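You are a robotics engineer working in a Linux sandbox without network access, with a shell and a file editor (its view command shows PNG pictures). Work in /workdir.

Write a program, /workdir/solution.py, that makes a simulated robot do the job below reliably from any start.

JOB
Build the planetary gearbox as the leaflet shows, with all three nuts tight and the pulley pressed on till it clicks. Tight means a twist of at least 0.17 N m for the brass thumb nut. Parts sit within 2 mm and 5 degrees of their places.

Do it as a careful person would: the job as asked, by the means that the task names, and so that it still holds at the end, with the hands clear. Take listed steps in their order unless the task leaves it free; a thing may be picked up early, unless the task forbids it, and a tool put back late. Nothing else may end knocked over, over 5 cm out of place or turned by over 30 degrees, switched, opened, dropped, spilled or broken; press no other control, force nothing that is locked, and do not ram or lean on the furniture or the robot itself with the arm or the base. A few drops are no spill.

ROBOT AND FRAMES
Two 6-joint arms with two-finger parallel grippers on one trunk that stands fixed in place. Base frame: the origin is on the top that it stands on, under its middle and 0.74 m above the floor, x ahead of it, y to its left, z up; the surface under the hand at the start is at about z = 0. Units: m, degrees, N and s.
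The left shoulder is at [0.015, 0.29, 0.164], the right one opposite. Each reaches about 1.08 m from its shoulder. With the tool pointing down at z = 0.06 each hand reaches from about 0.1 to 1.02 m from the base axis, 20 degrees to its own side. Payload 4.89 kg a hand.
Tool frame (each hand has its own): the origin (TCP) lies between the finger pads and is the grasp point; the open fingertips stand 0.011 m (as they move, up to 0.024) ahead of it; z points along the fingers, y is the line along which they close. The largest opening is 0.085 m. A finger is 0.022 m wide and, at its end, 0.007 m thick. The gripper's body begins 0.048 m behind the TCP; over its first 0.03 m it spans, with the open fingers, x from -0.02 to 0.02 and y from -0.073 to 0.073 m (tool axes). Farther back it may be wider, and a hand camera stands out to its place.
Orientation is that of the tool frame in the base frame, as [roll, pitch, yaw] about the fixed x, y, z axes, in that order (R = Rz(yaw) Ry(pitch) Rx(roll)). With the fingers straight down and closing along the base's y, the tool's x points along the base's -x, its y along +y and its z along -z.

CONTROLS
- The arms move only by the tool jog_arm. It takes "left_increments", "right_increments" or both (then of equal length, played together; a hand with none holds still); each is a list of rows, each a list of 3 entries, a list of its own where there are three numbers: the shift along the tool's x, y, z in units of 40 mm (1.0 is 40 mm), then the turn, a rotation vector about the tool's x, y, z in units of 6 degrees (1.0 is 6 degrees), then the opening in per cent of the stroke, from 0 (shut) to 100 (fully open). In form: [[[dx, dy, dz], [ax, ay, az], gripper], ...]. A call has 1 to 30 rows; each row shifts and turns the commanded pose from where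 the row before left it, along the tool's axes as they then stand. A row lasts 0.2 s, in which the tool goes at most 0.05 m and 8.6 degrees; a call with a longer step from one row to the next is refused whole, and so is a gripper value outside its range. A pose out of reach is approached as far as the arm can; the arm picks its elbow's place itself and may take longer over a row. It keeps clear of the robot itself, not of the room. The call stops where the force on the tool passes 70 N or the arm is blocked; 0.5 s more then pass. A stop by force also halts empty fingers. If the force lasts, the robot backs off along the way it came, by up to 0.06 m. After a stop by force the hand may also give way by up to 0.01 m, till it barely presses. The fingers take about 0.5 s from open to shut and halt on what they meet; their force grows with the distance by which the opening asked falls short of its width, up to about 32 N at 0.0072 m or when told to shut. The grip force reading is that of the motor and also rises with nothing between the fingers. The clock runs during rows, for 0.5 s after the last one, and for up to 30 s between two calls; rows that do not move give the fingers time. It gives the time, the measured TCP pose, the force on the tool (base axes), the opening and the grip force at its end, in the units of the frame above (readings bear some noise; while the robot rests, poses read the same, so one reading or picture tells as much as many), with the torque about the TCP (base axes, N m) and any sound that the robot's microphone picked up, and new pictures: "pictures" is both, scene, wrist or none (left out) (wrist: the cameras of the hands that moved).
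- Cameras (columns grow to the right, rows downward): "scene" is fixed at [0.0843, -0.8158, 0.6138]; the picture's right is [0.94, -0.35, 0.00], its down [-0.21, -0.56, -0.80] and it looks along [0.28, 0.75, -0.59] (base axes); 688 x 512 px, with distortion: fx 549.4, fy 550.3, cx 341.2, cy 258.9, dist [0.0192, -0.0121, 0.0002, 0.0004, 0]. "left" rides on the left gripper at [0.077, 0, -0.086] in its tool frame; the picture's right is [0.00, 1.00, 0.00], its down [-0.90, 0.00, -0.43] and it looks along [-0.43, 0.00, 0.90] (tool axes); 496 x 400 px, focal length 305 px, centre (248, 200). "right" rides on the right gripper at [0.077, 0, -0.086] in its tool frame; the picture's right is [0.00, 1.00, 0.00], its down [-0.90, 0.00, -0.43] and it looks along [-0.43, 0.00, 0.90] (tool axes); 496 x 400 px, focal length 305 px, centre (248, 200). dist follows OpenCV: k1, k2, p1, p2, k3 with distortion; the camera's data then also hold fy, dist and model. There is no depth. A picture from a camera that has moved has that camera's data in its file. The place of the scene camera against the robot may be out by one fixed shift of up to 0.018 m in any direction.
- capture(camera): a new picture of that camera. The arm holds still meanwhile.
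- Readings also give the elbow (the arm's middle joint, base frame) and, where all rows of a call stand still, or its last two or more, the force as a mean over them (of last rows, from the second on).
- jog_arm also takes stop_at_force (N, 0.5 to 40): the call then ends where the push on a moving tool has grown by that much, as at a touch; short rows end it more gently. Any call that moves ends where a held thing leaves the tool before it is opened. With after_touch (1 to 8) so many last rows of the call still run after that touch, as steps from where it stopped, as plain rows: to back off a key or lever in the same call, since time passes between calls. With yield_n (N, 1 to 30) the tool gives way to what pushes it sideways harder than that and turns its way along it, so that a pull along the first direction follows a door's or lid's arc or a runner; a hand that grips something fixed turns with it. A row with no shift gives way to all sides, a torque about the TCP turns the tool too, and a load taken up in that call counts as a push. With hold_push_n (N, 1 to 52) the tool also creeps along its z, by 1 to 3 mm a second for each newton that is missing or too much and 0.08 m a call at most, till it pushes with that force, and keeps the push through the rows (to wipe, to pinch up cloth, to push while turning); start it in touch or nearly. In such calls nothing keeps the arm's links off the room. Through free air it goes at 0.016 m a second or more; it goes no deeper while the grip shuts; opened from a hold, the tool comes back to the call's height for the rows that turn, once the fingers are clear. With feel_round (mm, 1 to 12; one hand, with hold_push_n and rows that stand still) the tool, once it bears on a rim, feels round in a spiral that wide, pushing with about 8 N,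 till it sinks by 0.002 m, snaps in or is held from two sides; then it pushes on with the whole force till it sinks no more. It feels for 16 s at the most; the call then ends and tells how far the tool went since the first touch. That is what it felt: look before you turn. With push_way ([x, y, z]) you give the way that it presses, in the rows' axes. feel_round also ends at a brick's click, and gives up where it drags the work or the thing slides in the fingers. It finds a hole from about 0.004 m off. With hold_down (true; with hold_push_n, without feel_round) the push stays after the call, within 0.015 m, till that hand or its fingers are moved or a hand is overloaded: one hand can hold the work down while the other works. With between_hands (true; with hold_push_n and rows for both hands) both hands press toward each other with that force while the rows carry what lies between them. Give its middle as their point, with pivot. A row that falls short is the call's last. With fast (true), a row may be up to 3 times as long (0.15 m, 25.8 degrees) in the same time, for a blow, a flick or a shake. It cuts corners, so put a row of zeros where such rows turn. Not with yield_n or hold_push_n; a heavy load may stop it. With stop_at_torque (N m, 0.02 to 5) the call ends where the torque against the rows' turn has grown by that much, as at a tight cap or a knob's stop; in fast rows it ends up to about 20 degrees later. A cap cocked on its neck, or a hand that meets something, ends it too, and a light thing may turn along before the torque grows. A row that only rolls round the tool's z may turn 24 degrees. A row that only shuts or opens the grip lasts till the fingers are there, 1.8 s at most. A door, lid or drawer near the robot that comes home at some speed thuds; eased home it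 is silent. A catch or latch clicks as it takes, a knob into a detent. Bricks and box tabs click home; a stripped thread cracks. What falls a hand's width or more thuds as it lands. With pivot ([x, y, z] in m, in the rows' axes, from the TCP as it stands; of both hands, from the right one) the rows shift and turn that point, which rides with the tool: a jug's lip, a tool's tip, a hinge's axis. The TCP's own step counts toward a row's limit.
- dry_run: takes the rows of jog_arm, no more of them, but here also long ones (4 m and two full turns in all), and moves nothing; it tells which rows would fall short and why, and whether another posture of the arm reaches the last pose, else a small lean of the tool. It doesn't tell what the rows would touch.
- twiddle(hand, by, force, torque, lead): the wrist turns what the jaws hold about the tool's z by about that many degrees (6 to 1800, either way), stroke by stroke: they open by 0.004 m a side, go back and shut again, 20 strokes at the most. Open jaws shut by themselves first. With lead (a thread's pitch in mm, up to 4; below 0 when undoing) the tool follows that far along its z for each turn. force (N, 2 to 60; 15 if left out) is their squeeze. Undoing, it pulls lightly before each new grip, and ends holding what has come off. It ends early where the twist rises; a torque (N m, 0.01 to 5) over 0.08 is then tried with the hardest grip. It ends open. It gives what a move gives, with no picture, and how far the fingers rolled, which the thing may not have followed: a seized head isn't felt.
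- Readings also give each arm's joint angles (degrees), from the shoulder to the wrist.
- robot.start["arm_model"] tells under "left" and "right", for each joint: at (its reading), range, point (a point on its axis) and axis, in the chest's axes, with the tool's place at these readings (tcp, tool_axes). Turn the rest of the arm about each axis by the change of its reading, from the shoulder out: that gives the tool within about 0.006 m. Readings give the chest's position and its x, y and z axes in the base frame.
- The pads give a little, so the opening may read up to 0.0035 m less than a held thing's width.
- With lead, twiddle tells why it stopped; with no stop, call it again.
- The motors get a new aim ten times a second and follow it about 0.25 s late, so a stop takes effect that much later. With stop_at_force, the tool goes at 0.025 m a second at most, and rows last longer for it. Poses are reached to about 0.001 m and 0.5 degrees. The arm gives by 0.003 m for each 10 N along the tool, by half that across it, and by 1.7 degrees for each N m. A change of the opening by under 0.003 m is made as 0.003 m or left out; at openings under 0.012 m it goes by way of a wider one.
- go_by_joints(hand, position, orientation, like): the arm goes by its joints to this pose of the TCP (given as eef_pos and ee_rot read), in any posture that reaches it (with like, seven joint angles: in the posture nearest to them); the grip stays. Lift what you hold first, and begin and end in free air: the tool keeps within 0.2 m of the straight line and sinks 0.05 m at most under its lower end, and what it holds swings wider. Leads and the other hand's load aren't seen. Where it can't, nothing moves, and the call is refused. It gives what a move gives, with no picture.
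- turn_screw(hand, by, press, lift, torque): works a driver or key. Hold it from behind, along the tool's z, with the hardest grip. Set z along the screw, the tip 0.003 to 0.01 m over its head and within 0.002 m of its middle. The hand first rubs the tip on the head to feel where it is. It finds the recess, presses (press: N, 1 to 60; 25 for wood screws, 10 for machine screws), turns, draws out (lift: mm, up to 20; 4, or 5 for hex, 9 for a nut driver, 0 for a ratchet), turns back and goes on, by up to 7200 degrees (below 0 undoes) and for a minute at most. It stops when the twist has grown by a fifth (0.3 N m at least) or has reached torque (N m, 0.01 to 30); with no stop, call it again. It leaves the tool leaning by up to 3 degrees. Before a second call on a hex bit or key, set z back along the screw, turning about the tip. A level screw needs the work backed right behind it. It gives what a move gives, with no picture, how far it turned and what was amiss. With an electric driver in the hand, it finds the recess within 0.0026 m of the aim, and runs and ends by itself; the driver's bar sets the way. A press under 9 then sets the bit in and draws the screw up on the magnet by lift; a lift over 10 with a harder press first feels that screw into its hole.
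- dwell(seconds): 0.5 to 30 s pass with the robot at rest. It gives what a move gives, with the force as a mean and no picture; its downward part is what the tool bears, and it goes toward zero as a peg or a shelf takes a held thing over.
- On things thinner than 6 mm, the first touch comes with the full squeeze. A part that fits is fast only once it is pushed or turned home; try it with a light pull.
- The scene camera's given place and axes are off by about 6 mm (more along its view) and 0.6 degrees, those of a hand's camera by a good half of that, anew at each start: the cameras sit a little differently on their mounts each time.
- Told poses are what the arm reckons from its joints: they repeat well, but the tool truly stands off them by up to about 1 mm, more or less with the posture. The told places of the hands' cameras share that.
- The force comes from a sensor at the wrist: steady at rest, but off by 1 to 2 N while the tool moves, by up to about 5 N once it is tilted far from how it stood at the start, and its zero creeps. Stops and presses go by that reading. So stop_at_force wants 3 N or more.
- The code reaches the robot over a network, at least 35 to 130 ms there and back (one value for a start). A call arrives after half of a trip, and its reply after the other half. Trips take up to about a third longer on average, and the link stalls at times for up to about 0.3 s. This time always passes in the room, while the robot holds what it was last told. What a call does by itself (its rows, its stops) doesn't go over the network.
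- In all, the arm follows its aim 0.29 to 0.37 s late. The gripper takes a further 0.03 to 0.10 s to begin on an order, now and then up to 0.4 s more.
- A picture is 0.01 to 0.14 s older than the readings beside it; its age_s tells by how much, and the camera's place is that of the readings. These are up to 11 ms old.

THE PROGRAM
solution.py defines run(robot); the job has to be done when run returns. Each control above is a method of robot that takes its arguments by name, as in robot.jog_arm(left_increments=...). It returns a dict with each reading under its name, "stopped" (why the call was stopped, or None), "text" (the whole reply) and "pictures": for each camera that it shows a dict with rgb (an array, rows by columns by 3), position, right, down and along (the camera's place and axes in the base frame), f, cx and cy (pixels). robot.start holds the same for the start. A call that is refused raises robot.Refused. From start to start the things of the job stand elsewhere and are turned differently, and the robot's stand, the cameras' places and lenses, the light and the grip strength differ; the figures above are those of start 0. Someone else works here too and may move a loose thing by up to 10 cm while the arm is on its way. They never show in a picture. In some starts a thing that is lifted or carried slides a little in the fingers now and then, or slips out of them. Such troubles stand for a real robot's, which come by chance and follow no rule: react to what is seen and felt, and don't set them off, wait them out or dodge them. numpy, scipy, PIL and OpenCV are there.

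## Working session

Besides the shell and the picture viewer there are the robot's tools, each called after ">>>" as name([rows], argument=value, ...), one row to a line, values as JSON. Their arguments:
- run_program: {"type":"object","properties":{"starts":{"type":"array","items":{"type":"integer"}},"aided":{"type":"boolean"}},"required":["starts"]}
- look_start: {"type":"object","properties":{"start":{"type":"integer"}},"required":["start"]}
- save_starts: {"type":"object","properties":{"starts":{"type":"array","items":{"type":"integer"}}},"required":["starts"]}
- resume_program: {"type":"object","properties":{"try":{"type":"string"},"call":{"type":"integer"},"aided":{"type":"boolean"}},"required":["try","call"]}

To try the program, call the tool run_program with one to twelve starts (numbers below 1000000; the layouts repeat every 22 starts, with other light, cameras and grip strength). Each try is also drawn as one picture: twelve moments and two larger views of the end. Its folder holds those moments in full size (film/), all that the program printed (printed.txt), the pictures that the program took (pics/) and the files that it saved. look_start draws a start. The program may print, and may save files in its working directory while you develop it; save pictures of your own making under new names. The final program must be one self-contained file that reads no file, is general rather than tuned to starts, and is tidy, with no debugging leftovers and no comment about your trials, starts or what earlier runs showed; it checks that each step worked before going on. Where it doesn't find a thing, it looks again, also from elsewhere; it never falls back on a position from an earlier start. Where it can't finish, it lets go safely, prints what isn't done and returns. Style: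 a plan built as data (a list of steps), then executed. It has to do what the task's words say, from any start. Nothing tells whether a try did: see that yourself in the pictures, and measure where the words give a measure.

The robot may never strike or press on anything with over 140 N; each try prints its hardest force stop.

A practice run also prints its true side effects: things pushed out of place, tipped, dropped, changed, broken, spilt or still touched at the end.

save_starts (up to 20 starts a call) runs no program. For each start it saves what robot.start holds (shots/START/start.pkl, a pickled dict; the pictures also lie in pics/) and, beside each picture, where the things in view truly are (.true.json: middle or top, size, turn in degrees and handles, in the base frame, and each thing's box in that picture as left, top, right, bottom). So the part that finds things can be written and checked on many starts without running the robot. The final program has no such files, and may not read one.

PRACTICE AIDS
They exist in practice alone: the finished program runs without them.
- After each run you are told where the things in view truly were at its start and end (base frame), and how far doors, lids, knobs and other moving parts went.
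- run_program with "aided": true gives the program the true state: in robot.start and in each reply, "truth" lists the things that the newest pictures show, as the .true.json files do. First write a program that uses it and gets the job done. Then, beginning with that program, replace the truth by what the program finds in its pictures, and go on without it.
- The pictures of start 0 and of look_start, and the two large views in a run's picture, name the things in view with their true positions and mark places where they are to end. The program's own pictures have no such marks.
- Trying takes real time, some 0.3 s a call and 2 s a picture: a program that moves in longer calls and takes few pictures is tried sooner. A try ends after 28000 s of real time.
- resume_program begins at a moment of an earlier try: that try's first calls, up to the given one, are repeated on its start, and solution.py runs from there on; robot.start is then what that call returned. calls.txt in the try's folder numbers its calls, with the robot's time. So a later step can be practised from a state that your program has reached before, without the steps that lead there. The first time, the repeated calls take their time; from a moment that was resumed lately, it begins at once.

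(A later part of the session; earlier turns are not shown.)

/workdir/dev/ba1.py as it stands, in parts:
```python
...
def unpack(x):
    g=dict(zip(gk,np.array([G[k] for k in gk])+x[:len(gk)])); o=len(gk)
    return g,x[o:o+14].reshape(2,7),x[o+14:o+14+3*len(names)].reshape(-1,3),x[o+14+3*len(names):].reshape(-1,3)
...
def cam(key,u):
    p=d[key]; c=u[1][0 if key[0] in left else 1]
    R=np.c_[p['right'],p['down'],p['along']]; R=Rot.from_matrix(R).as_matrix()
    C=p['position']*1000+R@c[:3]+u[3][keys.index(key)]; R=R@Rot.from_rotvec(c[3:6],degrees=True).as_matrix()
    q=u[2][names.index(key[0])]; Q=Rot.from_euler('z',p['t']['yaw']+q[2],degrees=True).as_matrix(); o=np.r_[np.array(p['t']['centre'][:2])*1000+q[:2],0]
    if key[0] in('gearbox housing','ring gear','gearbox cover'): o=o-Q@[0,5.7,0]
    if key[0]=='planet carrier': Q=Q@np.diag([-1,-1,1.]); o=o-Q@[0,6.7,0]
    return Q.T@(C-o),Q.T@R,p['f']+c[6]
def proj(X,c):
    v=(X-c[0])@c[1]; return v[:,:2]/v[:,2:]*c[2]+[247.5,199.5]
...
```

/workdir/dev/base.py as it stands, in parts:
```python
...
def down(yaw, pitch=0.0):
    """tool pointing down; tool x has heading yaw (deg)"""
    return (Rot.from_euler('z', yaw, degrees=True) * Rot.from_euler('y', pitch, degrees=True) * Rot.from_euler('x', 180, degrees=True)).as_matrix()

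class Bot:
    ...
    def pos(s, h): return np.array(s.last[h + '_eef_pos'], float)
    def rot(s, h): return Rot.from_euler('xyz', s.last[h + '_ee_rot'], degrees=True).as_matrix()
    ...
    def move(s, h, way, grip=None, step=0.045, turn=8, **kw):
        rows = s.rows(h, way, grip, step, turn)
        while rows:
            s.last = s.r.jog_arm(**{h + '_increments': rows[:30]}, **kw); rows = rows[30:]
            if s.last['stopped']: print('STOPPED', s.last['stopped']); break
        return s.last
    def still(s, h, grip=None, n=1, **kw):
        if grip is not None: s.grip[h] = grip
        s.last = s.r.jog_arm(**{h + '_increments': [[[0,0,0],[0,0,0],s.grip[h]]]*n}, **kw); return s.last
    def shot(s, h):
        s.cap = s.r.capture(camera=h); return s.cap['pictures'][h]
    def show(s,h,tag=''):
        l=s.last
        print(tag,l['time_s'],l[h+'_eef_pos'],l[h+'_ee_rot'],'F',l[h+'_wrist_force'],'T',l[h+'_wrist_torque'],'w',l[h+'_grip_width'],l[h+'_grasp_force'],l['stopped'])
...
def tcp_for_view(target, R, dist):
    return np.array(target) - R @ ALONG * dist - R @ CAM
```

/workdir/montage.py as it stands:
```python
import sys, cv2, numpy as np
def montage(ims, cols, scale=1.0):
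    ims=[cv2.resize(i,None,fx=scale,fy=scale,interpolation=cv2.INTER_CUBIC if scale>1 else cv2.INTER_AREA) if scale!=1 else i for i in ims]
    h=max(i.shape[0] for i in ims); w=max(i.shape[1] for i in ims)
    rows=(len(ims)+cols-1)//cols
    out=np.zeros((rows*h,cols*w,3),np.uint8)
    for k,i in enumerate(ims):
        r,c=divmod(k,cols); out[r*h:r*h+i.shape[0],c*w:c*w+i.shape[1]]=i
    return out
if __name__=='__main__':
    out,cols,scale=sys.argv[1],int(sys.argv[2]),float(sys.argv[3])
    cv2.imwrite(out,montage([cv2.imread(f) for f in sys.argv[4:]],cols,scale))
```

View /workdir/v/a.png

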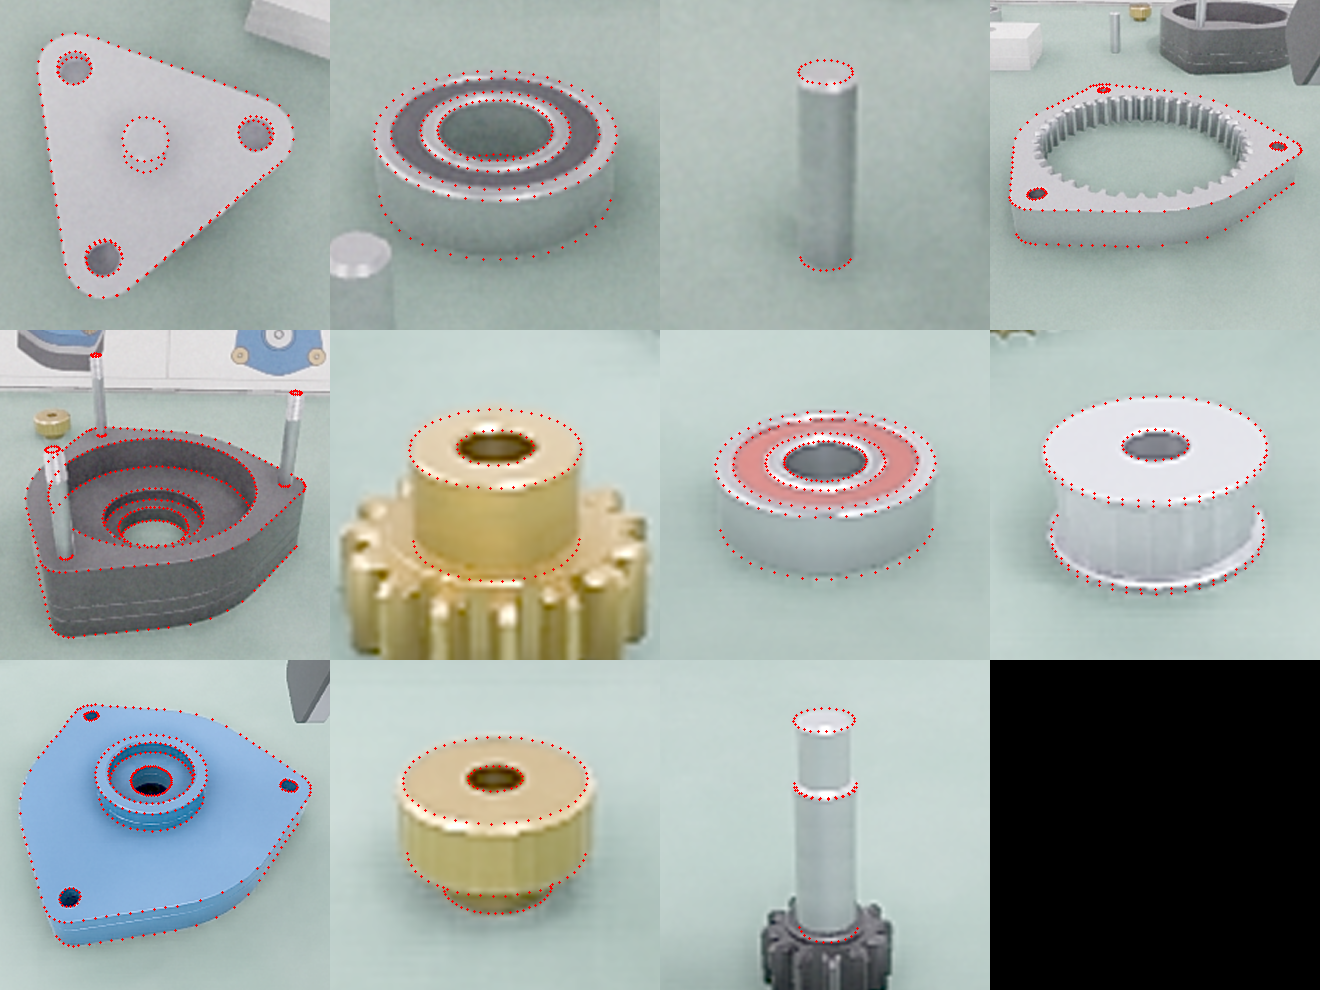

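```bash
cd /workdir; cat > dev/e3.py <<'E'
import pickle,sys
def run(robot):
    b = Bot(robot); so=sys.stdout; sys.stdout=open('log.txt','w')
    b.move('right', [((0.45, -0.3, 0.33), down(180))])
    h='left'
    def sh(t): l=b.last; print(t,l['time_s'],np.round(b.pos(h)*1000,1),l[h+'_ee_rot'],l[h+'_wrist_force'],l[h+'_grip_width'],l[h+'_grasp_force'],l['stopped'])
    b.move(h, [((0.40, 0.45, 0.3), down(180)),((0.40, 0.45, 0.1), down(180))]); sh('moved')
    for i in range(2): b.last=robot.dwell(seconds=0.5); sh('dwell')
    b.still(h); sh('still')
    for i in range(3): b.move(h, [((0.40, 0.45, 0.1), down(180))]); sh('again')
    for d in (0.1,0.1,0.1,0.3,-0.3,1,-1):
        b.last=robot.jog_arm(left_increments=[[[d/40,0,0],[0,0,0],100]]); sh('dx %g'%d)
    for g in (80,60,50,40,30,20,15,10,0):
        b.still(h,g); sh('grip %d'%g)
    for g in (0,30,55,100):
        b.still(h,g,n=3)
        b.move(h, [((0.40, 0.45, 0.035), down(180))]); sh('above')
        b.move(h, [((0.40, 0.45, 0.005), down(180))],step=0.001,stop_at_force=3); sh('touch')
        if g==0: print(b.last['text']); print(list(b.last))
        b.last=robot.dwell(seconds=0.5); sh('dwell')
        b.move(h, [((0.40, 0.45, 0.04), down(180))]); sh('up')
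    r=robot.dry_run(left_increments=[[[0,0,-3],[0,0,0],100],[[8.5,-17,0],[0,0,0],100],[[0,0,3],[0,0,0],100]]); print({k:v for k,v in r.items() if k!='truth'})
    r=robot.dry_run(left_increments=[[[0,0,-3],[0,0,0],100],[[7,-4,0],[0,0,30],100],[[0,0,3],[0,0,0],100]]); print({k:v for k,v in r.items() if k!='truth'})
    r=robot.dry_run(left_increments=[[[0,0,-3],[0,0,0],100]]); print({k:v for k,v in r.items() if k!='truth'})
    out={}
    b.move(h, [((0.40, 0.45, 0.25), down(180)),((0.30, 0.1, 0.22), down(90))]); sh('pose')
    R=(Rot.from_euler('x',64.5,degrees=True)*Rot.from_matrix(down(-90))).as_matrix()
    b.move('right',[(tcp_for_view((0.3,0.1,0.27),R,0.3),R)]); b.show('right')
    for g in (100,55,30,0):
        b.still(h,g,n=3); out['r',g]=dict(b.shot('right'),tcp=b.pos(h),R=b.rot(h),w=b.last['left_grip_width']); out['l',g]=dict(b.shot('left'),tcp=b.pos(h),R=b.rot(h),w=b.last['left_grip_width'])
    b.move(h, [((0.30, 0.1, 0.22), down(180))]); out['side']=dict(b.shot('right'),tcp=b.pos(h),R=b.rot(h))
    pickle.dump(out,open('grip.pkl','wb')); sys.stdout.close(); sys.stdout=so
E
cat dev/base.py dev/e3.py > solution.py
```

```text
(no output)
```

>>> run_program(starts=[1])

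```text
start 1: the program ran to its end; ended at 80 s after 63 calls; force stops 0; side effects: none; picture: runs/007_start1/film.png
truly, at the start (base frame, m): gearbox housing middle [0.308, 0.028, 0.034], turned -92.0 degrees; large bearing middle [0.186, 0.104, 0.006], turned -12.0 degrees; planet carrier middle [0.191, 0.299, 0.021], turned -38.0 degrees; planet pin middle [0.126, 0.129, 0.015], turned -146.0 degrees; planet gear middle [0.211, -0.115, 0.011], turned 88.0 degrees; planet pin middle [0.408, -0.033, 0.015], turned -52.0 degrees; planet gear middle [0.426, 0.138, 0.011], turned -25.0 degrees; planet pin middle [0.366, -0.064, 0.015], turned -11.0 degrees; planet gear middle [0.364, 0.365, 0.011], turned 120.0 degrees; ring gear middle [0.314, -0.146, 0.007], turned -97.0 degrees; sun gear middle [0.126, 0.041, 0.03], turned -17.0 degrees; gearbox cover middle [0.249, -0.302, 0.014], turned -166.0 degrees; small bearing middle [0.494, -0.333, 0.005], turned -47.0 degrees; brass thumb nut middle [0.397, 0.041, 0.007], turned 61.0 degrees; brass thumb nut middle [0.433, -0.232, 0.007], turned -175.0 degrees; brass thumb nut middle [0.442, -0.068, 0.007], turned -103.0 degrees
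truly, at the end (base frame, m): gearbox housing middle [0.308, 0.028, 0.034], turned -92.0 degrees; large bearing middle [0.186, 0.104, 0.006], turned -12.0 degrees; planet carrier middle [0.191, 0.299, 0.021], turned -38.0 degrees; planet pin middle [0.126, 0.129, 0.015], turned -146.0 degrees; planet gear middle [0.211, -0.115, 0.011], turned 88.0 degrees; planet pin middle [0.408, -0.033, 0.015], turned -52.0 degrees; planet gear middle [0.426, 0.138, 0.011], turned -25.0 degrees; planet pin middle [0.366, -0.064, 0.015], turned -11.0 degrees; planet gear middle [0.364, 0.365, 0.011], turned 120.0 degrees; ring gear middle [0.314, -0.146, 0.007], turned -97.0 degrees; sun gear middle [0.126, 0.041, 0.03], turned -17.0 degrees; gearbox cover middle [0.249, -0.302, 0.014], turned -166.0 degrees; brass thumb nut middle [0.397, 0.041, 0.007], turned 61.0 degrees; brass thumb nut middle [0.433, -0.232, 0.007], turned -175.0 degrees; brass thumb nut middle [0.442, -0.068, 0.007], turned -103.0 degrees; belt pulley middle [0.123, -0.075, 0.008], turned 120.0 degrees
```

```bash
cd /workdir; cat runs/007*/log.txt
```

```text
moved 5.2 [400.  449.6  99.9] [180.0, -0.2, -180.0] [-0.8, -1.1, 0.9] 0.0853 0.0 None
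dwell 6.3 [400.1 449.5  99.9] [179.9, -0.1, -180.0] [-0.8, -1.1, 0.5] 0.0853 0.1 None
dwell 7.4 [400.1 449.5  99.9] [179.9, -0.1, 179.9] [-0.6, -1.2, 0.5] 0.0853 0.1 None
still 8.3 [400.1 449.5  99.9] [179.9, -0.1, 179.9] [-0.6, -1.1, 0.6] 0.0853 0.1 None
again 9.3 [399.9 450.4  99.8] [180.0, -0.1, -180.0] [-0.9, -0.9, 1.1] 0.0853 0.0 None
again 10.2 [399.9 450.4  99.9] [179.9, -0.1, 179.9] [-1.1, -1.0, 1.0] 0.0853 0.2 None
again 11.1 [400.2 449.5  99.7] [-179.7, 0.4, -179.6] [-0.5, -0.3, 0.4] 0.0853 0.1 None
dx 0.1 12.1 [400.2 449.4  99.7] [-179.8, 0.3, -179.7] [-0.7, -0.4, 0.2] 0.0853 0.0 None
dx 0.1 13.0 [400.2 449.4  99.7] [-179.8, 0.3, -179.7] [-0.6, -0.6, 0.3] 0.0853 0.0 None
dx 0.1 13.9 [400.2 449.4  99.7] [-179.8, 0.3, -179.7] [-0.8, -0.5, 0.4] 0.0853 0.0 None
dx 0.3 14.8 [400.2 449.5  99.7] [-179.8, 0.3, -179.7] [-0.5, -0.3, 0.2] 0.0853 0.0 None
dx -0.3 15.8 [400.2 449.4  99.7] [-179.8, 0.3, -179.7] [-0.6, -0.4, 0.6] 0.0853 0.0 None
dx 1 16.7 [398.9 449.2  99.9] [-179.8, 0.3, -179.7] [-0.3, -1.1, 0.7] 0.0853 0.0 None
dx -1 17.6 [400.  449.3  99.7] [-179.8, 0.3, -179.7] [-0.1, -0.8, 0.5] 0.0853 0.0 None
grip 80 18.7 [400.  449.3  99.7] [-179.8, 0.3, -179.7] [0.0, -0.9, 0.7] 0.0684 0.1 None
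grip 60 19.9 [400.1 449.3  99.7] [-179.8, 0.3, -179.7] [-0.4, -1.1, 0.6] 0.0512 0.1 None
grip 50 21.0 [400.  449.3  99.7] [-179.8, 0.3, -179.7] [-0.2, -1.1, 0.6] 0.0423 0.0 None
grip 40 21.9 [400.1 449.3  99.7] [-179.8, 0.3, -179.7] [0.0, -1.3, 0.6] 0.0344 0.0 None
grip 30 23.1 [400.1 449.3  99.7] [-179.8, 0.3, -179.7] [0.0, -1.0, 0.6] 0.0252 0.1 None
grip 20 24.2 [400.1 449.3  99.7] [-179.8, 0.3, -179.7] [-0.3, -1.1, 0.8] 0.0172 0.0 None
grip 15 25.4 [400.  449.3  99.7] [-179.8, 0.3, -179.7] [-0.1, -1.1, 0.7] 0.0124 0.1 None
grip 10 26.9 [400.1 449.3  99.7] [-179.8, 0.3, -179.7] [-0.3, -1.2, 0.8] 0.0088 0.2 None
grip 0 28.1 [400.1 449.3  99.7] [-179.8, 0.3, -179.7] [-0.1, -1.1, 0.4] 0.0 22.4 None
above 30.6 [399.9 450.3  35.4] [179.8, 0.0, 179.8] [-0.5, -1.6, 0.8] 0.0 22.5 None
STOPPED stopped in row 14 (left hand): the force on the tool changed by as much as was asked; the commanded pose now lies on the row's line, as far along as the tool got
touch 34.0 [400.1 450.4  24.1] [179.9, -0.1, 179.8] [-0.8, -0.8, 1.7] 0.0 22.6 stopped in row 14 (left hand): the force on the tool changed by as much as was asked; the commanded pose now lies on the row's line, as far along as the tool got
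time_s: 34.0
left_eef_pos: [0.4001, 0.4504, 0.0241]
left_ee_rot: [179.9, -0.1, 179.8]
left_wrist_force: [-0.8, -0.8, 1.7]
left_wrist_torque: [0.12, -0.12, 0.02]
left_grip_width: 0.0
left_grasp_force: 22.6
left_joint angles: [-28.1, -1.1, 0.0, 146.5, 145.4, 90.1, -28.3]
left_elbow: [0.0561, 0.4098, 0.5889]
right_eef_pos: [0.4505, -0.3004, 0.3294]
right_ee_rot: [-180.0, 0.1, -179.8]
right_wrist_force: [0.6, -0.2, -0.4]
right_wrist_torque: [0.06, 0.1, 0.02]
right_grip_width: 0.0853
right_grasp_force: 0.1
right_joint angles: [-2.1, -14.5, 0.0, 105.2, 90.7, 90.0, -2.3]
right_elbow: [-0.0459, -0.4087, 0.5749]
left joints allow a turn about the tool's z of: [140.0, -200.0]
chest position: [0.0, 0.0, 0.164]
chest axes: [[1.0, 0.0, 0.0], [0.0, 1.0, 0.0], [0.0, 0.0, 1.0]]
stopped in row 14 (left hand): the force on the tool changed by as much as was asked; the commanded pose now lies on the row's line, as far along as the tool got
['stopped', 'text', 'time_s', 'left_eef_pos', 'left_ee_rot', 'left_wrist_force', 'left_wrist_torque', 'left_grip_width', 'left_grasp_force', 'left_joint angles', 'left_elbow', 'right_eef_pos', 'right_ee_rot', 'right_wrist_force', 'right_wrist_torque', 'right_grip_width', 'right_grasp_force', 'right_joint angles', 'right_elbow', "left joints allow a turn about the tool's z of", 'chest position', 'chest axes', 'stopped in row 14 (left hand)', 'pictures']
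dwell 35.1 [400.1 450.4  24.1] [179.9, 0.0, 179.8] [-0.8, -0.9, 1.4] 0.0 22.2 None
up 36.0 [399.9 450.3  39.5] [-179.6, 0.1, -179.7] [0.2, -1.2, 0.5] 0.0 22.6 None
above 38.5 [400.1 449.3  35.3] [179.9, -0.1, 179.8] [-0.2, -0.5, 0.2] 0.026 0.1 None
STOPPED stopped in row 14 (left hand): the force on the tool changed by as much as was asked; the commanded pose now lies on the row's line, as far along as the tool got
touch 41.9 [400.2 449.2  23.9] [179.9, -0.1, 179.8] [-0.7, -0.5, 2.2] 0.026 0.0 stopped in row 14 (left hand): the force on the tool changed by as much as was asked; the commanded pose now lies on the row's line, as far along as the tool got
dwell 43.0 [400.2 449.2  23.9] [179.9, 0.0, 179.8] [-0.8, -0.6, 1.8] 0.026 0.0 None
up 43.9 [399.4 450.3  40. ] [179.9, 0.0, -179.7] [-1.1, -1.5, -0.3] 0.026 0.1 None
above 46.4 [400.8 450.5  34.7] [179.9, 0.0, 179.8] [-1.4, -1.0, 1.0] 0.0467 0.1 None
STOPPED stopped in row 16 (left hand): the force on the tool changed by as much as was asked; the commanded pose now lies on the row's line, as far along as the tool got
touch 50.1 [400.3 450.7  21.7] [179.9, 0.0, 179.8] [0.0, -1.4, 2.1] 0.0467 0.1 stopped in row 16 (left hand): the force on the tool changed by as much as was asked; the commanded pose now lies on the row's line, as far along as the tool got
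dwell 51.2 [400.3 450.7  21.7] [179.9, 0.0, 179.8] [0.1, -1.3, 2.1] 0.0467 0.0 None
up 52.1 [399.6 449.5  40.1] [179.9, 0.1, -179.7] [-1.0, -1.0, -0.5] 0.0467 0.0 None
above 54.6 [399.7 450.5  34.8] [179.9, 0.0, -179.7] [-0.3, -0.5, 1.6] 0.0848 0.0 None
STOPPED stopped in row 26 (left hand): the force on the tool changed by as much as was asked; the commanded pose now lies on the row's line, as far along as the tool got
touch 60.4 [400.1 450.6  11.1] [-179.8, 0.0, -180.0] [0.0, -1.9, 1.9] 0.0848 0.7 stopped in row 26 (left hand): the force on the tool changed by as much as was asked; the commanded pose now lies on the row's line, as far along as the tool got
dwell 61.5 [400.1 450.6  11.1] [-179.7, 0.0, -180.0] [0.1, -1.8, 1.9] 0.0848 0.2 None
up 62.4 [399.6 449.4  40. ] [179.8, 0.0, 180.0] [-0.2, -1.3, -1.0] 0.0848 0.2 None
{'stopped': None, 'text': 'left hand would fall short: row 2, 3 (row 2: the arm would meet the other arm; short by 0.108 m and 0.0 degrees; no clear posture reaches the last pose from here)', 'left hand would fall short': 'row 2, 3 (row 2: the arm would meet the other arm; short by 0.108 m and 0.0 degrees; no clear posture reaches the last pose from here)', 'pictures': {}}
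{'stopped': None, 'text': "left hand would fall short: row 2, 3 (row 2: the arm would meet the robot's body; short by 0.145 m and 81.0 degrees; no clear posture reaches the last pose from here)", 'left hand would fall short': "row 2, 3 (row 2: the arm would meet the robot's body; short by 0.145 m and 81.0 degrees; no clear posture reaches the last pose from here)", 'pictures': {}}
{'stopped': None, 'text': 'every row is in reach', 'every row is in reach': '', 'pictures': {}}
pose 66.8 [299.1 100.7 220.9] [179.9, 0.0, 89.9] [-0.8, -0.5, -0.1] 0.0848 0.1 None
 70.3 [0.2997, -0.089, 0.3027] [-179.8, 64.4, -90.2] F [0.3, 1.1, -1.7] T [0.17, -0.03, 0.15] w 0.0853 0.1 None
```

```bash
cd /workdir; python3 - <<'E'
import cv2,glob,pickle,numpy as np
from montage import montage
d=pickle.load(open('runs/007_start1/grip.pkl','rb'))
def ortho(p,ax):
    S=2.2; u,v=np.meshgrid(np.arange(-110,110,1/S),np.arange(-170,40,1/S))
    X=np.zeros(u.shape+(3,)); X[...,ax]=u; X[...,2]=v
    W=X/1000@p['R'].T+p['tcp']-p['position']; z=W@p['along']
    im=cv2.remap(p['rgb'][...,::-1].copy(),(247.5+p['f']*(W@p['right'])/z).astype('f'),(199.5+p['f']*(W@p['down'])/z).astype('f'),cv2.INTER_CUBIC)
    im=(255*(im/255.)**.5).astype(np.uint8)
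    for a in range(-100,101,20): cv2.line(im,(int((a+110)*S),0),(int((a+110)*S),999),(0,255,255) if a==0 else (0,160,0),1)
    for a in range(-160,41,20): cv2.line(im,(0,int((a+170)*S)),(999,int((a+170)*S)),(0,255,255) if a==0 else (0,160,0),1)
    return im
ims=[ortho(d['r',g],1) for g in (100,55,0)]+[ortho(d['side'],0)]+[(255*(d['l',g]['rgb'][...,::-1]/255.)**.5).astype(np.uint8) for g in (100,55,30,0)]
cv2.imwrite('v/a.png',montage(ims,4))
E
```

```text
(no output)
```

View /workdir/v/a.png

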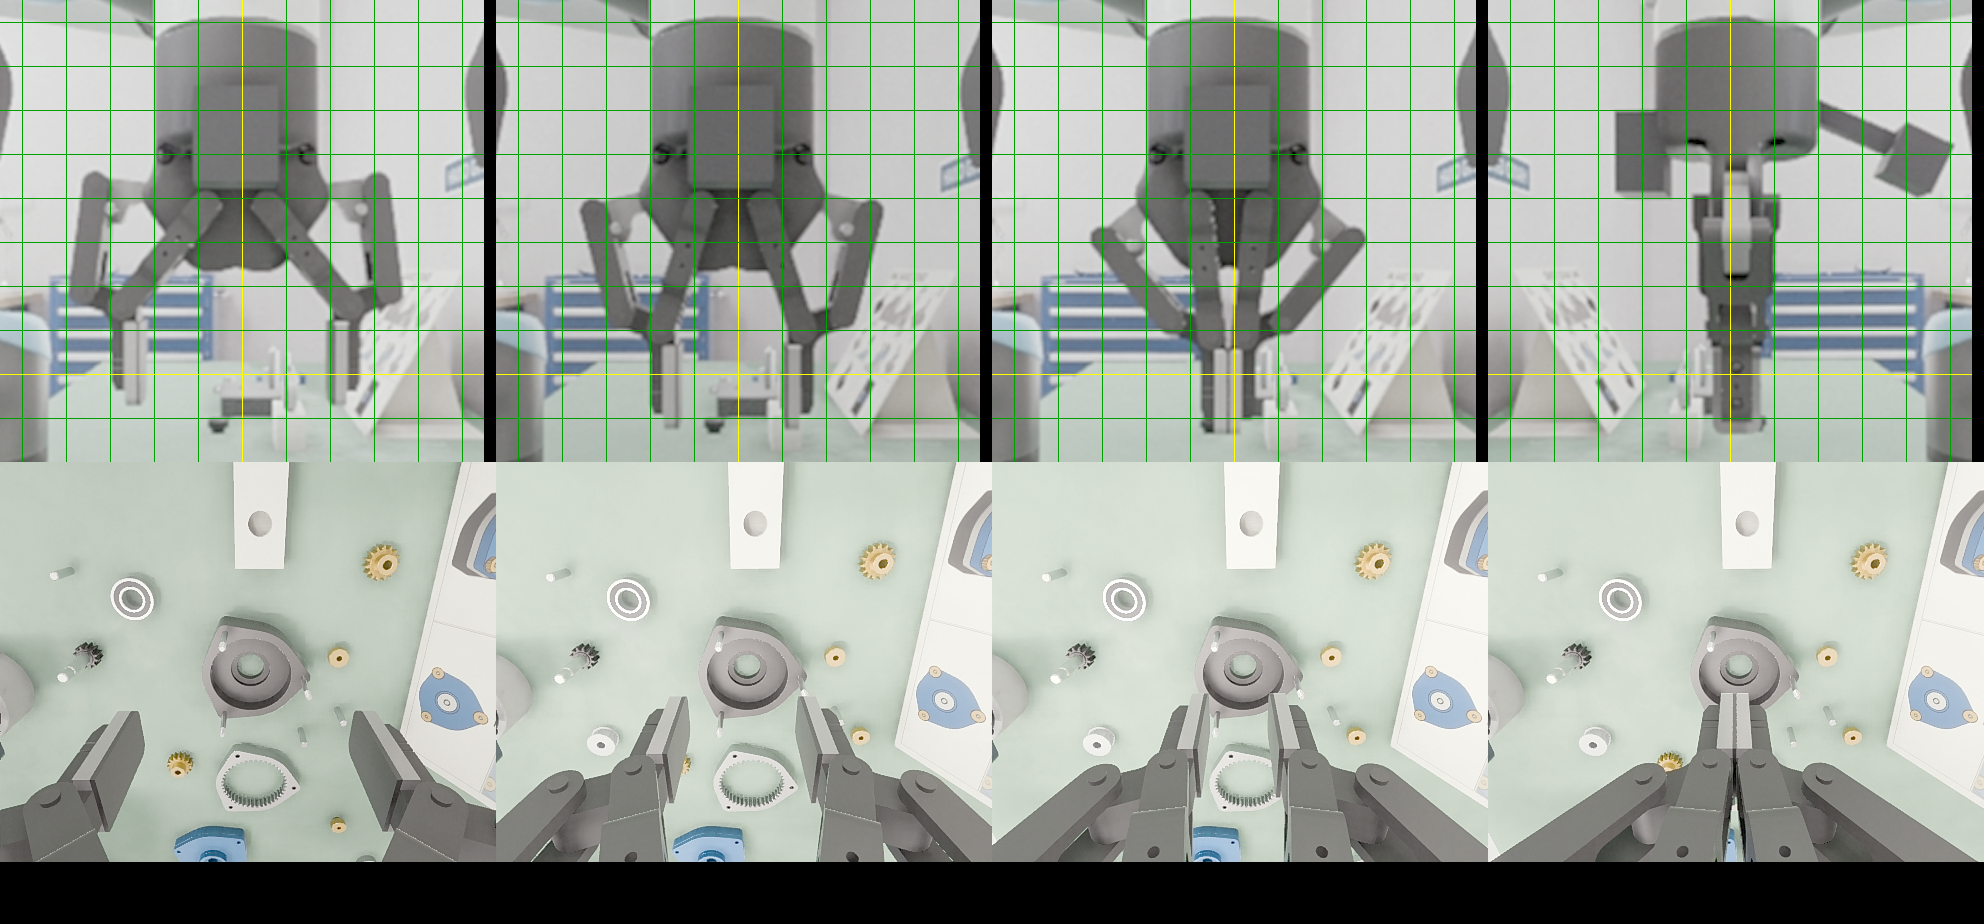

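```bash
cd /workdir
cat > dev/e4.py <<'E'
import pickle,sys,re
def run(robot):
    b = Bot(robot); so=sys.stdout; sys.stdout=open('log.txt','w')
    out={}
    for h,o,sg in (('left','right',-1),('right','left',1)):
        b.move(o, [((0.45, sg*0.35, 0.35), down(180)),((0.3, sg*0.8, 0.35), down(180+sg*50))]); b.show(o); print(b.last[o+'_joint angles'])
        b.move(h, [((0.45, -sg*0.35, 0.35), down(180)),((0.38, -sg*0.1, 0.2), down(180))])
        if h=='right': break
        for x in (0.01,0.06,0.11,0.16,0.21,0.26):
            for y in (-0.4,-0.33,-0.26,-0.18,-0.1,0,0.1,0.16,0.22,0.3,0.4):
                for yaw in (-45,45,135,225):
                    t=time.time()
                    rows=b.rows(h,[((0.3,min(max(y,-0.2),0.1),0.15),down(135)),((0.3,min(max(y,-0.2),0.1),0.15),down((135+yaw)/2)),((0.3,min(max(y,-0.2),0.1),0.15),down(yaw)),((x,y,0.11),down(yaw)),((x,y,0.028),down(yaw))],step=4,turn=179)
                    r=robot.dry_run(left_increments=rows)['text']; out[h,x,y,yaw]=r
        print(time.time()-t)
    pickle.dump(out,open('reach.pkl','wb')); sys.stdout.close(); sys.stdout=so
E
cat dev/base.py dev/e4.py > solution.py
```

```text
(no output)
```

>>> run_program(starts=[1], aided=true)

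```text
start 1: the program ran to its end; ended at 41 s after 268 calls; force stops 0; side effects: none; picture: runs/008_start1/film.png
truly, at the start (base frame, m): gearbox housing middle [0.308, 0.028, 0.034], turned -92.0 degrees; large bearing middle [0.186, 0.104, 0.006], turned -12.0 degrees; planet carrier middle [0.191, 0.299, 0.021], turned -38.0 degrees; planet pin middle [0.126, 0.129, 0.015], turned -146.0 degrees; planet gear middle [0.211, -0.115, 0.011], turned 88.0 degrees; planet pin middle [0.408, -0.033, 0.015], turned -52.0 degrees; planet gear middle [0.426, 0.138, 0.011], turned -25.0 degrees; planet pin middle [0.366, -0.064, 0.015], turned -11.0 degrees; planet gear middle [0.364, 0.365, 0.011], turned 120.0 degrees; ring gear middle [0.314, -0.146, 0.007], turned -97.0 degrees; sun gear middle [0.126, 0.041, 0.03], turned -17.0 degrees; gearbox cover middle [0.249, -0.302, 0.014], turned -166.0 degrees; small bearing middle [0.494, -0.333, 0.005], turned -47.0 degrees; brass thumb nut middle [0.397, 0.041, 0.007], turned 61.0 degrees; brass thumb nut middle [0.433, -0.232, 0.007], turned -175.0 degrees; brass thumb nut middle [0.442, -0.068, 0.007], turned -103.0 degrees
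truly, at the end (base frame, m): gearbox housing middle [0.308, 0.028, 0.034], turned -92.0 degrees; large bearing middle [0.186, 0.104, 0.006], turned -12.0 degrees; planet carrier middle [0.191, 0.299, 0.021], turned -38.0 degrees; planet pin middle [0.126, 0.129, 0.015], turned -146.0 degrees; planet gear middle [0.211, -0.115, 0.011], turned 88.0 degrees; planet pin middle [0.408, -0.033, 0.015], turned -52.0 degrees; planet gear middle [0.426, 0.138, 0.011], turned -25.0 degrees; planet pin middle [0.366, -0.064, 0.015], turned -11.0 degrees; planet gear middle [0.364, 0.365, 0.011], turned 120.0 degrees; ring gear middle [0.314, -0.146, 0.007], turned -97.0 degrees; sun gear middle [0.126, 0.041, 0.03], turned -17.0 degrees; gearbox cover middle [0.249, -0.302, 0.014], turned -166.0 degrees; small bearing middle [0.494, -0.333, 0.005], turned -47.0 degrees; brass thumb nut middle [0.397, 0.041, 0.007], turned 61.0 degrees; brass thumb nut middle [0.433, -0.232, 0.007], turned -175.0 degrees; brass thumb nut middle [0.442, -0.068, 0.007], turned -103.0 degrees
```

```bash
cd /workdir; cat runs/008*/log.txt; python3 - <<'E'
import pickle,re,collections
d=pickle.load(open('runs/008_start1/reach.pkl','rb'))
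ys=sorted({k[2] for k in d}); print('     ',' '.join('%8.2f'%y for y in ys))
def c(t):
    if 'every' in t: return 'OK'
    a='b' if 'body' in t else 'o' if 'other arm' in t else 's' if 'itself' in t else '?'
    return a+('.' if 'no clear posture' in t and 'lean' not in t else 'L' if 'lean' in t else 'P')
for x in sorted({k[1] for k in d}): print('%.2f '%x,' '.join(''.join(c(d['left',x,y,w]) for w in (-45,45,135,225)) for y in ys))
for t,n in collections.Counter(re.sub(r'[-\d.]+(, \d+)*','#',t) for t in d.values()).most_common(): print(n,t)
print([t for t in d.values() if 'lean' in t][:1],[t for t in d.values() if 'another' in t][:1])
E
```

```text
 4.8 [0.3, -0.7996, 0.3494] [-179.9, 0.2, 130.0] F [-0.1, 0.4, -0.3] T [-0.02, 0.01, 0.02] w 0.0853 0.0 None
[-75.1, -8.7, 0.0, 97.6, 89.1, 90.0, -25.1]
0.1656663417816162
 35.7 [0.3013, 0.8011, 0.3447] [-179.6, -0.2, -130.3] F [-0.4, -1.7, -0.1] T [0.27, -0.07, -0.01] w 0.0853 0.0 None
[-75.0, -8.1, 0.0, 97.7, 89.3, 89.8, -25.3]
         -0.40    -0.33    -0.26    -0.18    -0.10     0.00     0.10     0.16     0.22     0.30     0.40
0.01  o.o.o.o. o.o.o.o. oPOKOKOK OKOKOKOK b.b.b.b. ?.b.b.b. ?POKOKOK ?POKOKOK ?.b.b.b. ?.b.b.b. ?.b.b.b.
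0.06  o.o.o.o. o.o.o.o. oPoPOKoP OKOKOKOK OKOKOKOK ?.b.b.b. ?POKOKOK ?POKOKOK ?PbPb.bP ?.b.b.b. ?.b.b.b.
0.11  o.o.o.o. o.o.o.o. o.oPoPoP OKOKOKOK OKOKOKOK ?POKOKOK ?POKOKOK ?POKOKOK ?.b.b.b. ?.b.b.b. ?.b.b.b.
0.16  o.o.o.o. o.o.o.o. o.o.o.o. OKOKOKOK OKOKOKOK ?POKOKOK ?POKOKOK ?POKOKOK ?.b.b.b. ?.b.b.b. ?.b.b.b.
0.21  o.o.o.o. o.o.o.o. o.o.o.o. OKOKOKOK OKOKOKOK ?POKOKOK ?POKOKOK ?POKOKOK ?.OKOKOK ?PbPbPb. ?.b.b.b.
0.26  o.o.o.o. o.o.o.o. oPoPoPo. OKOKOKOK OKOKOKOK ?POKOKOK ?POKOKOK ?POKOKOK ?POKOKOK ?.b.b.b. ?PbPbPb.
102 every row is in reach
46 left hand would fall short: row # (row #: the arm would meet the other arm; short by # m and # degrees; no clear posture reaches the last pose from here)
25 left hand would fall short: row # (row #: the arm would meet the robot's body; short by # m and # degrees; no clear posture reaches the last pose from here)
23 left hand would fall short: row # (row #: the arm would meet the robot's body; short by # m and # degrees; no clear posture reaches the last pose from here; it does with the tool turned by [###] degrees about the base axes)
20 left hand would fall short: row # (row #: joint # at its end (# is at the shoulder); short by # m and # degrees; another posture of the arm reaches the last pose)
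10 left hand would fall short: row # (row #: the arm would meet the other arm; short by # m and # degrees; another posture of the arm reaches the last pose)
8 left hand would fall short: row # (row #: the arm would meet the other arm; short by # m and # degrees; no clear posture reaches the last pose from here; it does with the tool turned by [#, ##] degrees about the base axes)
8 left hand would fall short: row # (row #: joint # at its end (# is at the shoulder); short by # m and # degrees; no clear posture reaches the last pose from here)
7 left hand would fall short: row # (row #: joint # at its end (# is at the shoulder); short by # m and # degrees; no clear posture reaches the last pose from here; it does with the tool turned by [#, ##] degrees about the base axes)
6 left hand would fall short: row # (row #: the arm would meet the robot's body; short by # m and # degrees; another posture of the arm reaches the last pose)
4 left hand would fall short: row # (row #: the arm would meet the robot's body; short by # m and # degrees; no clear posture reaches the last pose from here; it does with the tool turned by [#, ##] degrees about the base axes)
4 left hand would fall short: row # (row #: the arm would meet the other arm; short by # m and # degrees; no clear posture reaches the last pose from here; it does with the tool turned by [###] degrees about the base axes)
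1 left hand would fall short: row # (row #: joint # at its end (# is at the shoulder); short by # m and # degrees; no clear posture reaches the last pose from here; it does with the tool turned by [###] degrees about the base axes)
[] ['left hand would fall short: row 4, 5 (row 4: the arm would meet the other arm; short by 0.17 m and 0.0 degrees; another posture of the arm reaches the last pose)']
```

```bash
cd /workdir
cat > dev/teeth.py <<'E'
import sys; sys.path+=['dev','.']
from ba1 import *
u=unpack(pickle.load(open('dev/x1.pkl','rb')))
ims=[]
for n,z,r0,r1,span in (('ring gear',14,37,47,120),('planet gear',12,9,19,360),('sun gear',12,6,16,360)):
    k=(n,0); c=cam(k,u); W=1440
    a,r=np.meshgrid(np.radians(90+np.arange(W)*span/W),np.arange(r1,r0,-1/14))
    uv=proj(np.c_[(r*np.cos(a)).ravel(),(r*np.sin(a)).ravel(),np.full(a.size,z)],c).astype('f').reshape(a.shape+(2,))
    im=cv2.remap(d[k]['rgb'][...,::-1].copy(),uv[...,0],uv[...,1],cv2.INTER_CUBIC)
    N={'ring gear':14,'planet gear':15,'sun gear':12}[n]
    av=np.mean([np.roll(im,int(round(i*W/N)),1) for i in range(N)],0).astype(np.uint8)
    im[:,W//2:]=av[:,W//2:]
    for i in range(0,10,2): cv2.line(im,(W-300,i*14),(W,i*14),(0,0,255),1)
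    for i in range(N): cv2.line(im,(int(i*W/N),0),(int(i*W/N),15),(255,0,0),1)
    ims.append(im)
cv2.imwrite('v/a.png',montage(ims,1))
E
python3 dev/teeth.py
```

```text
(no output)
```

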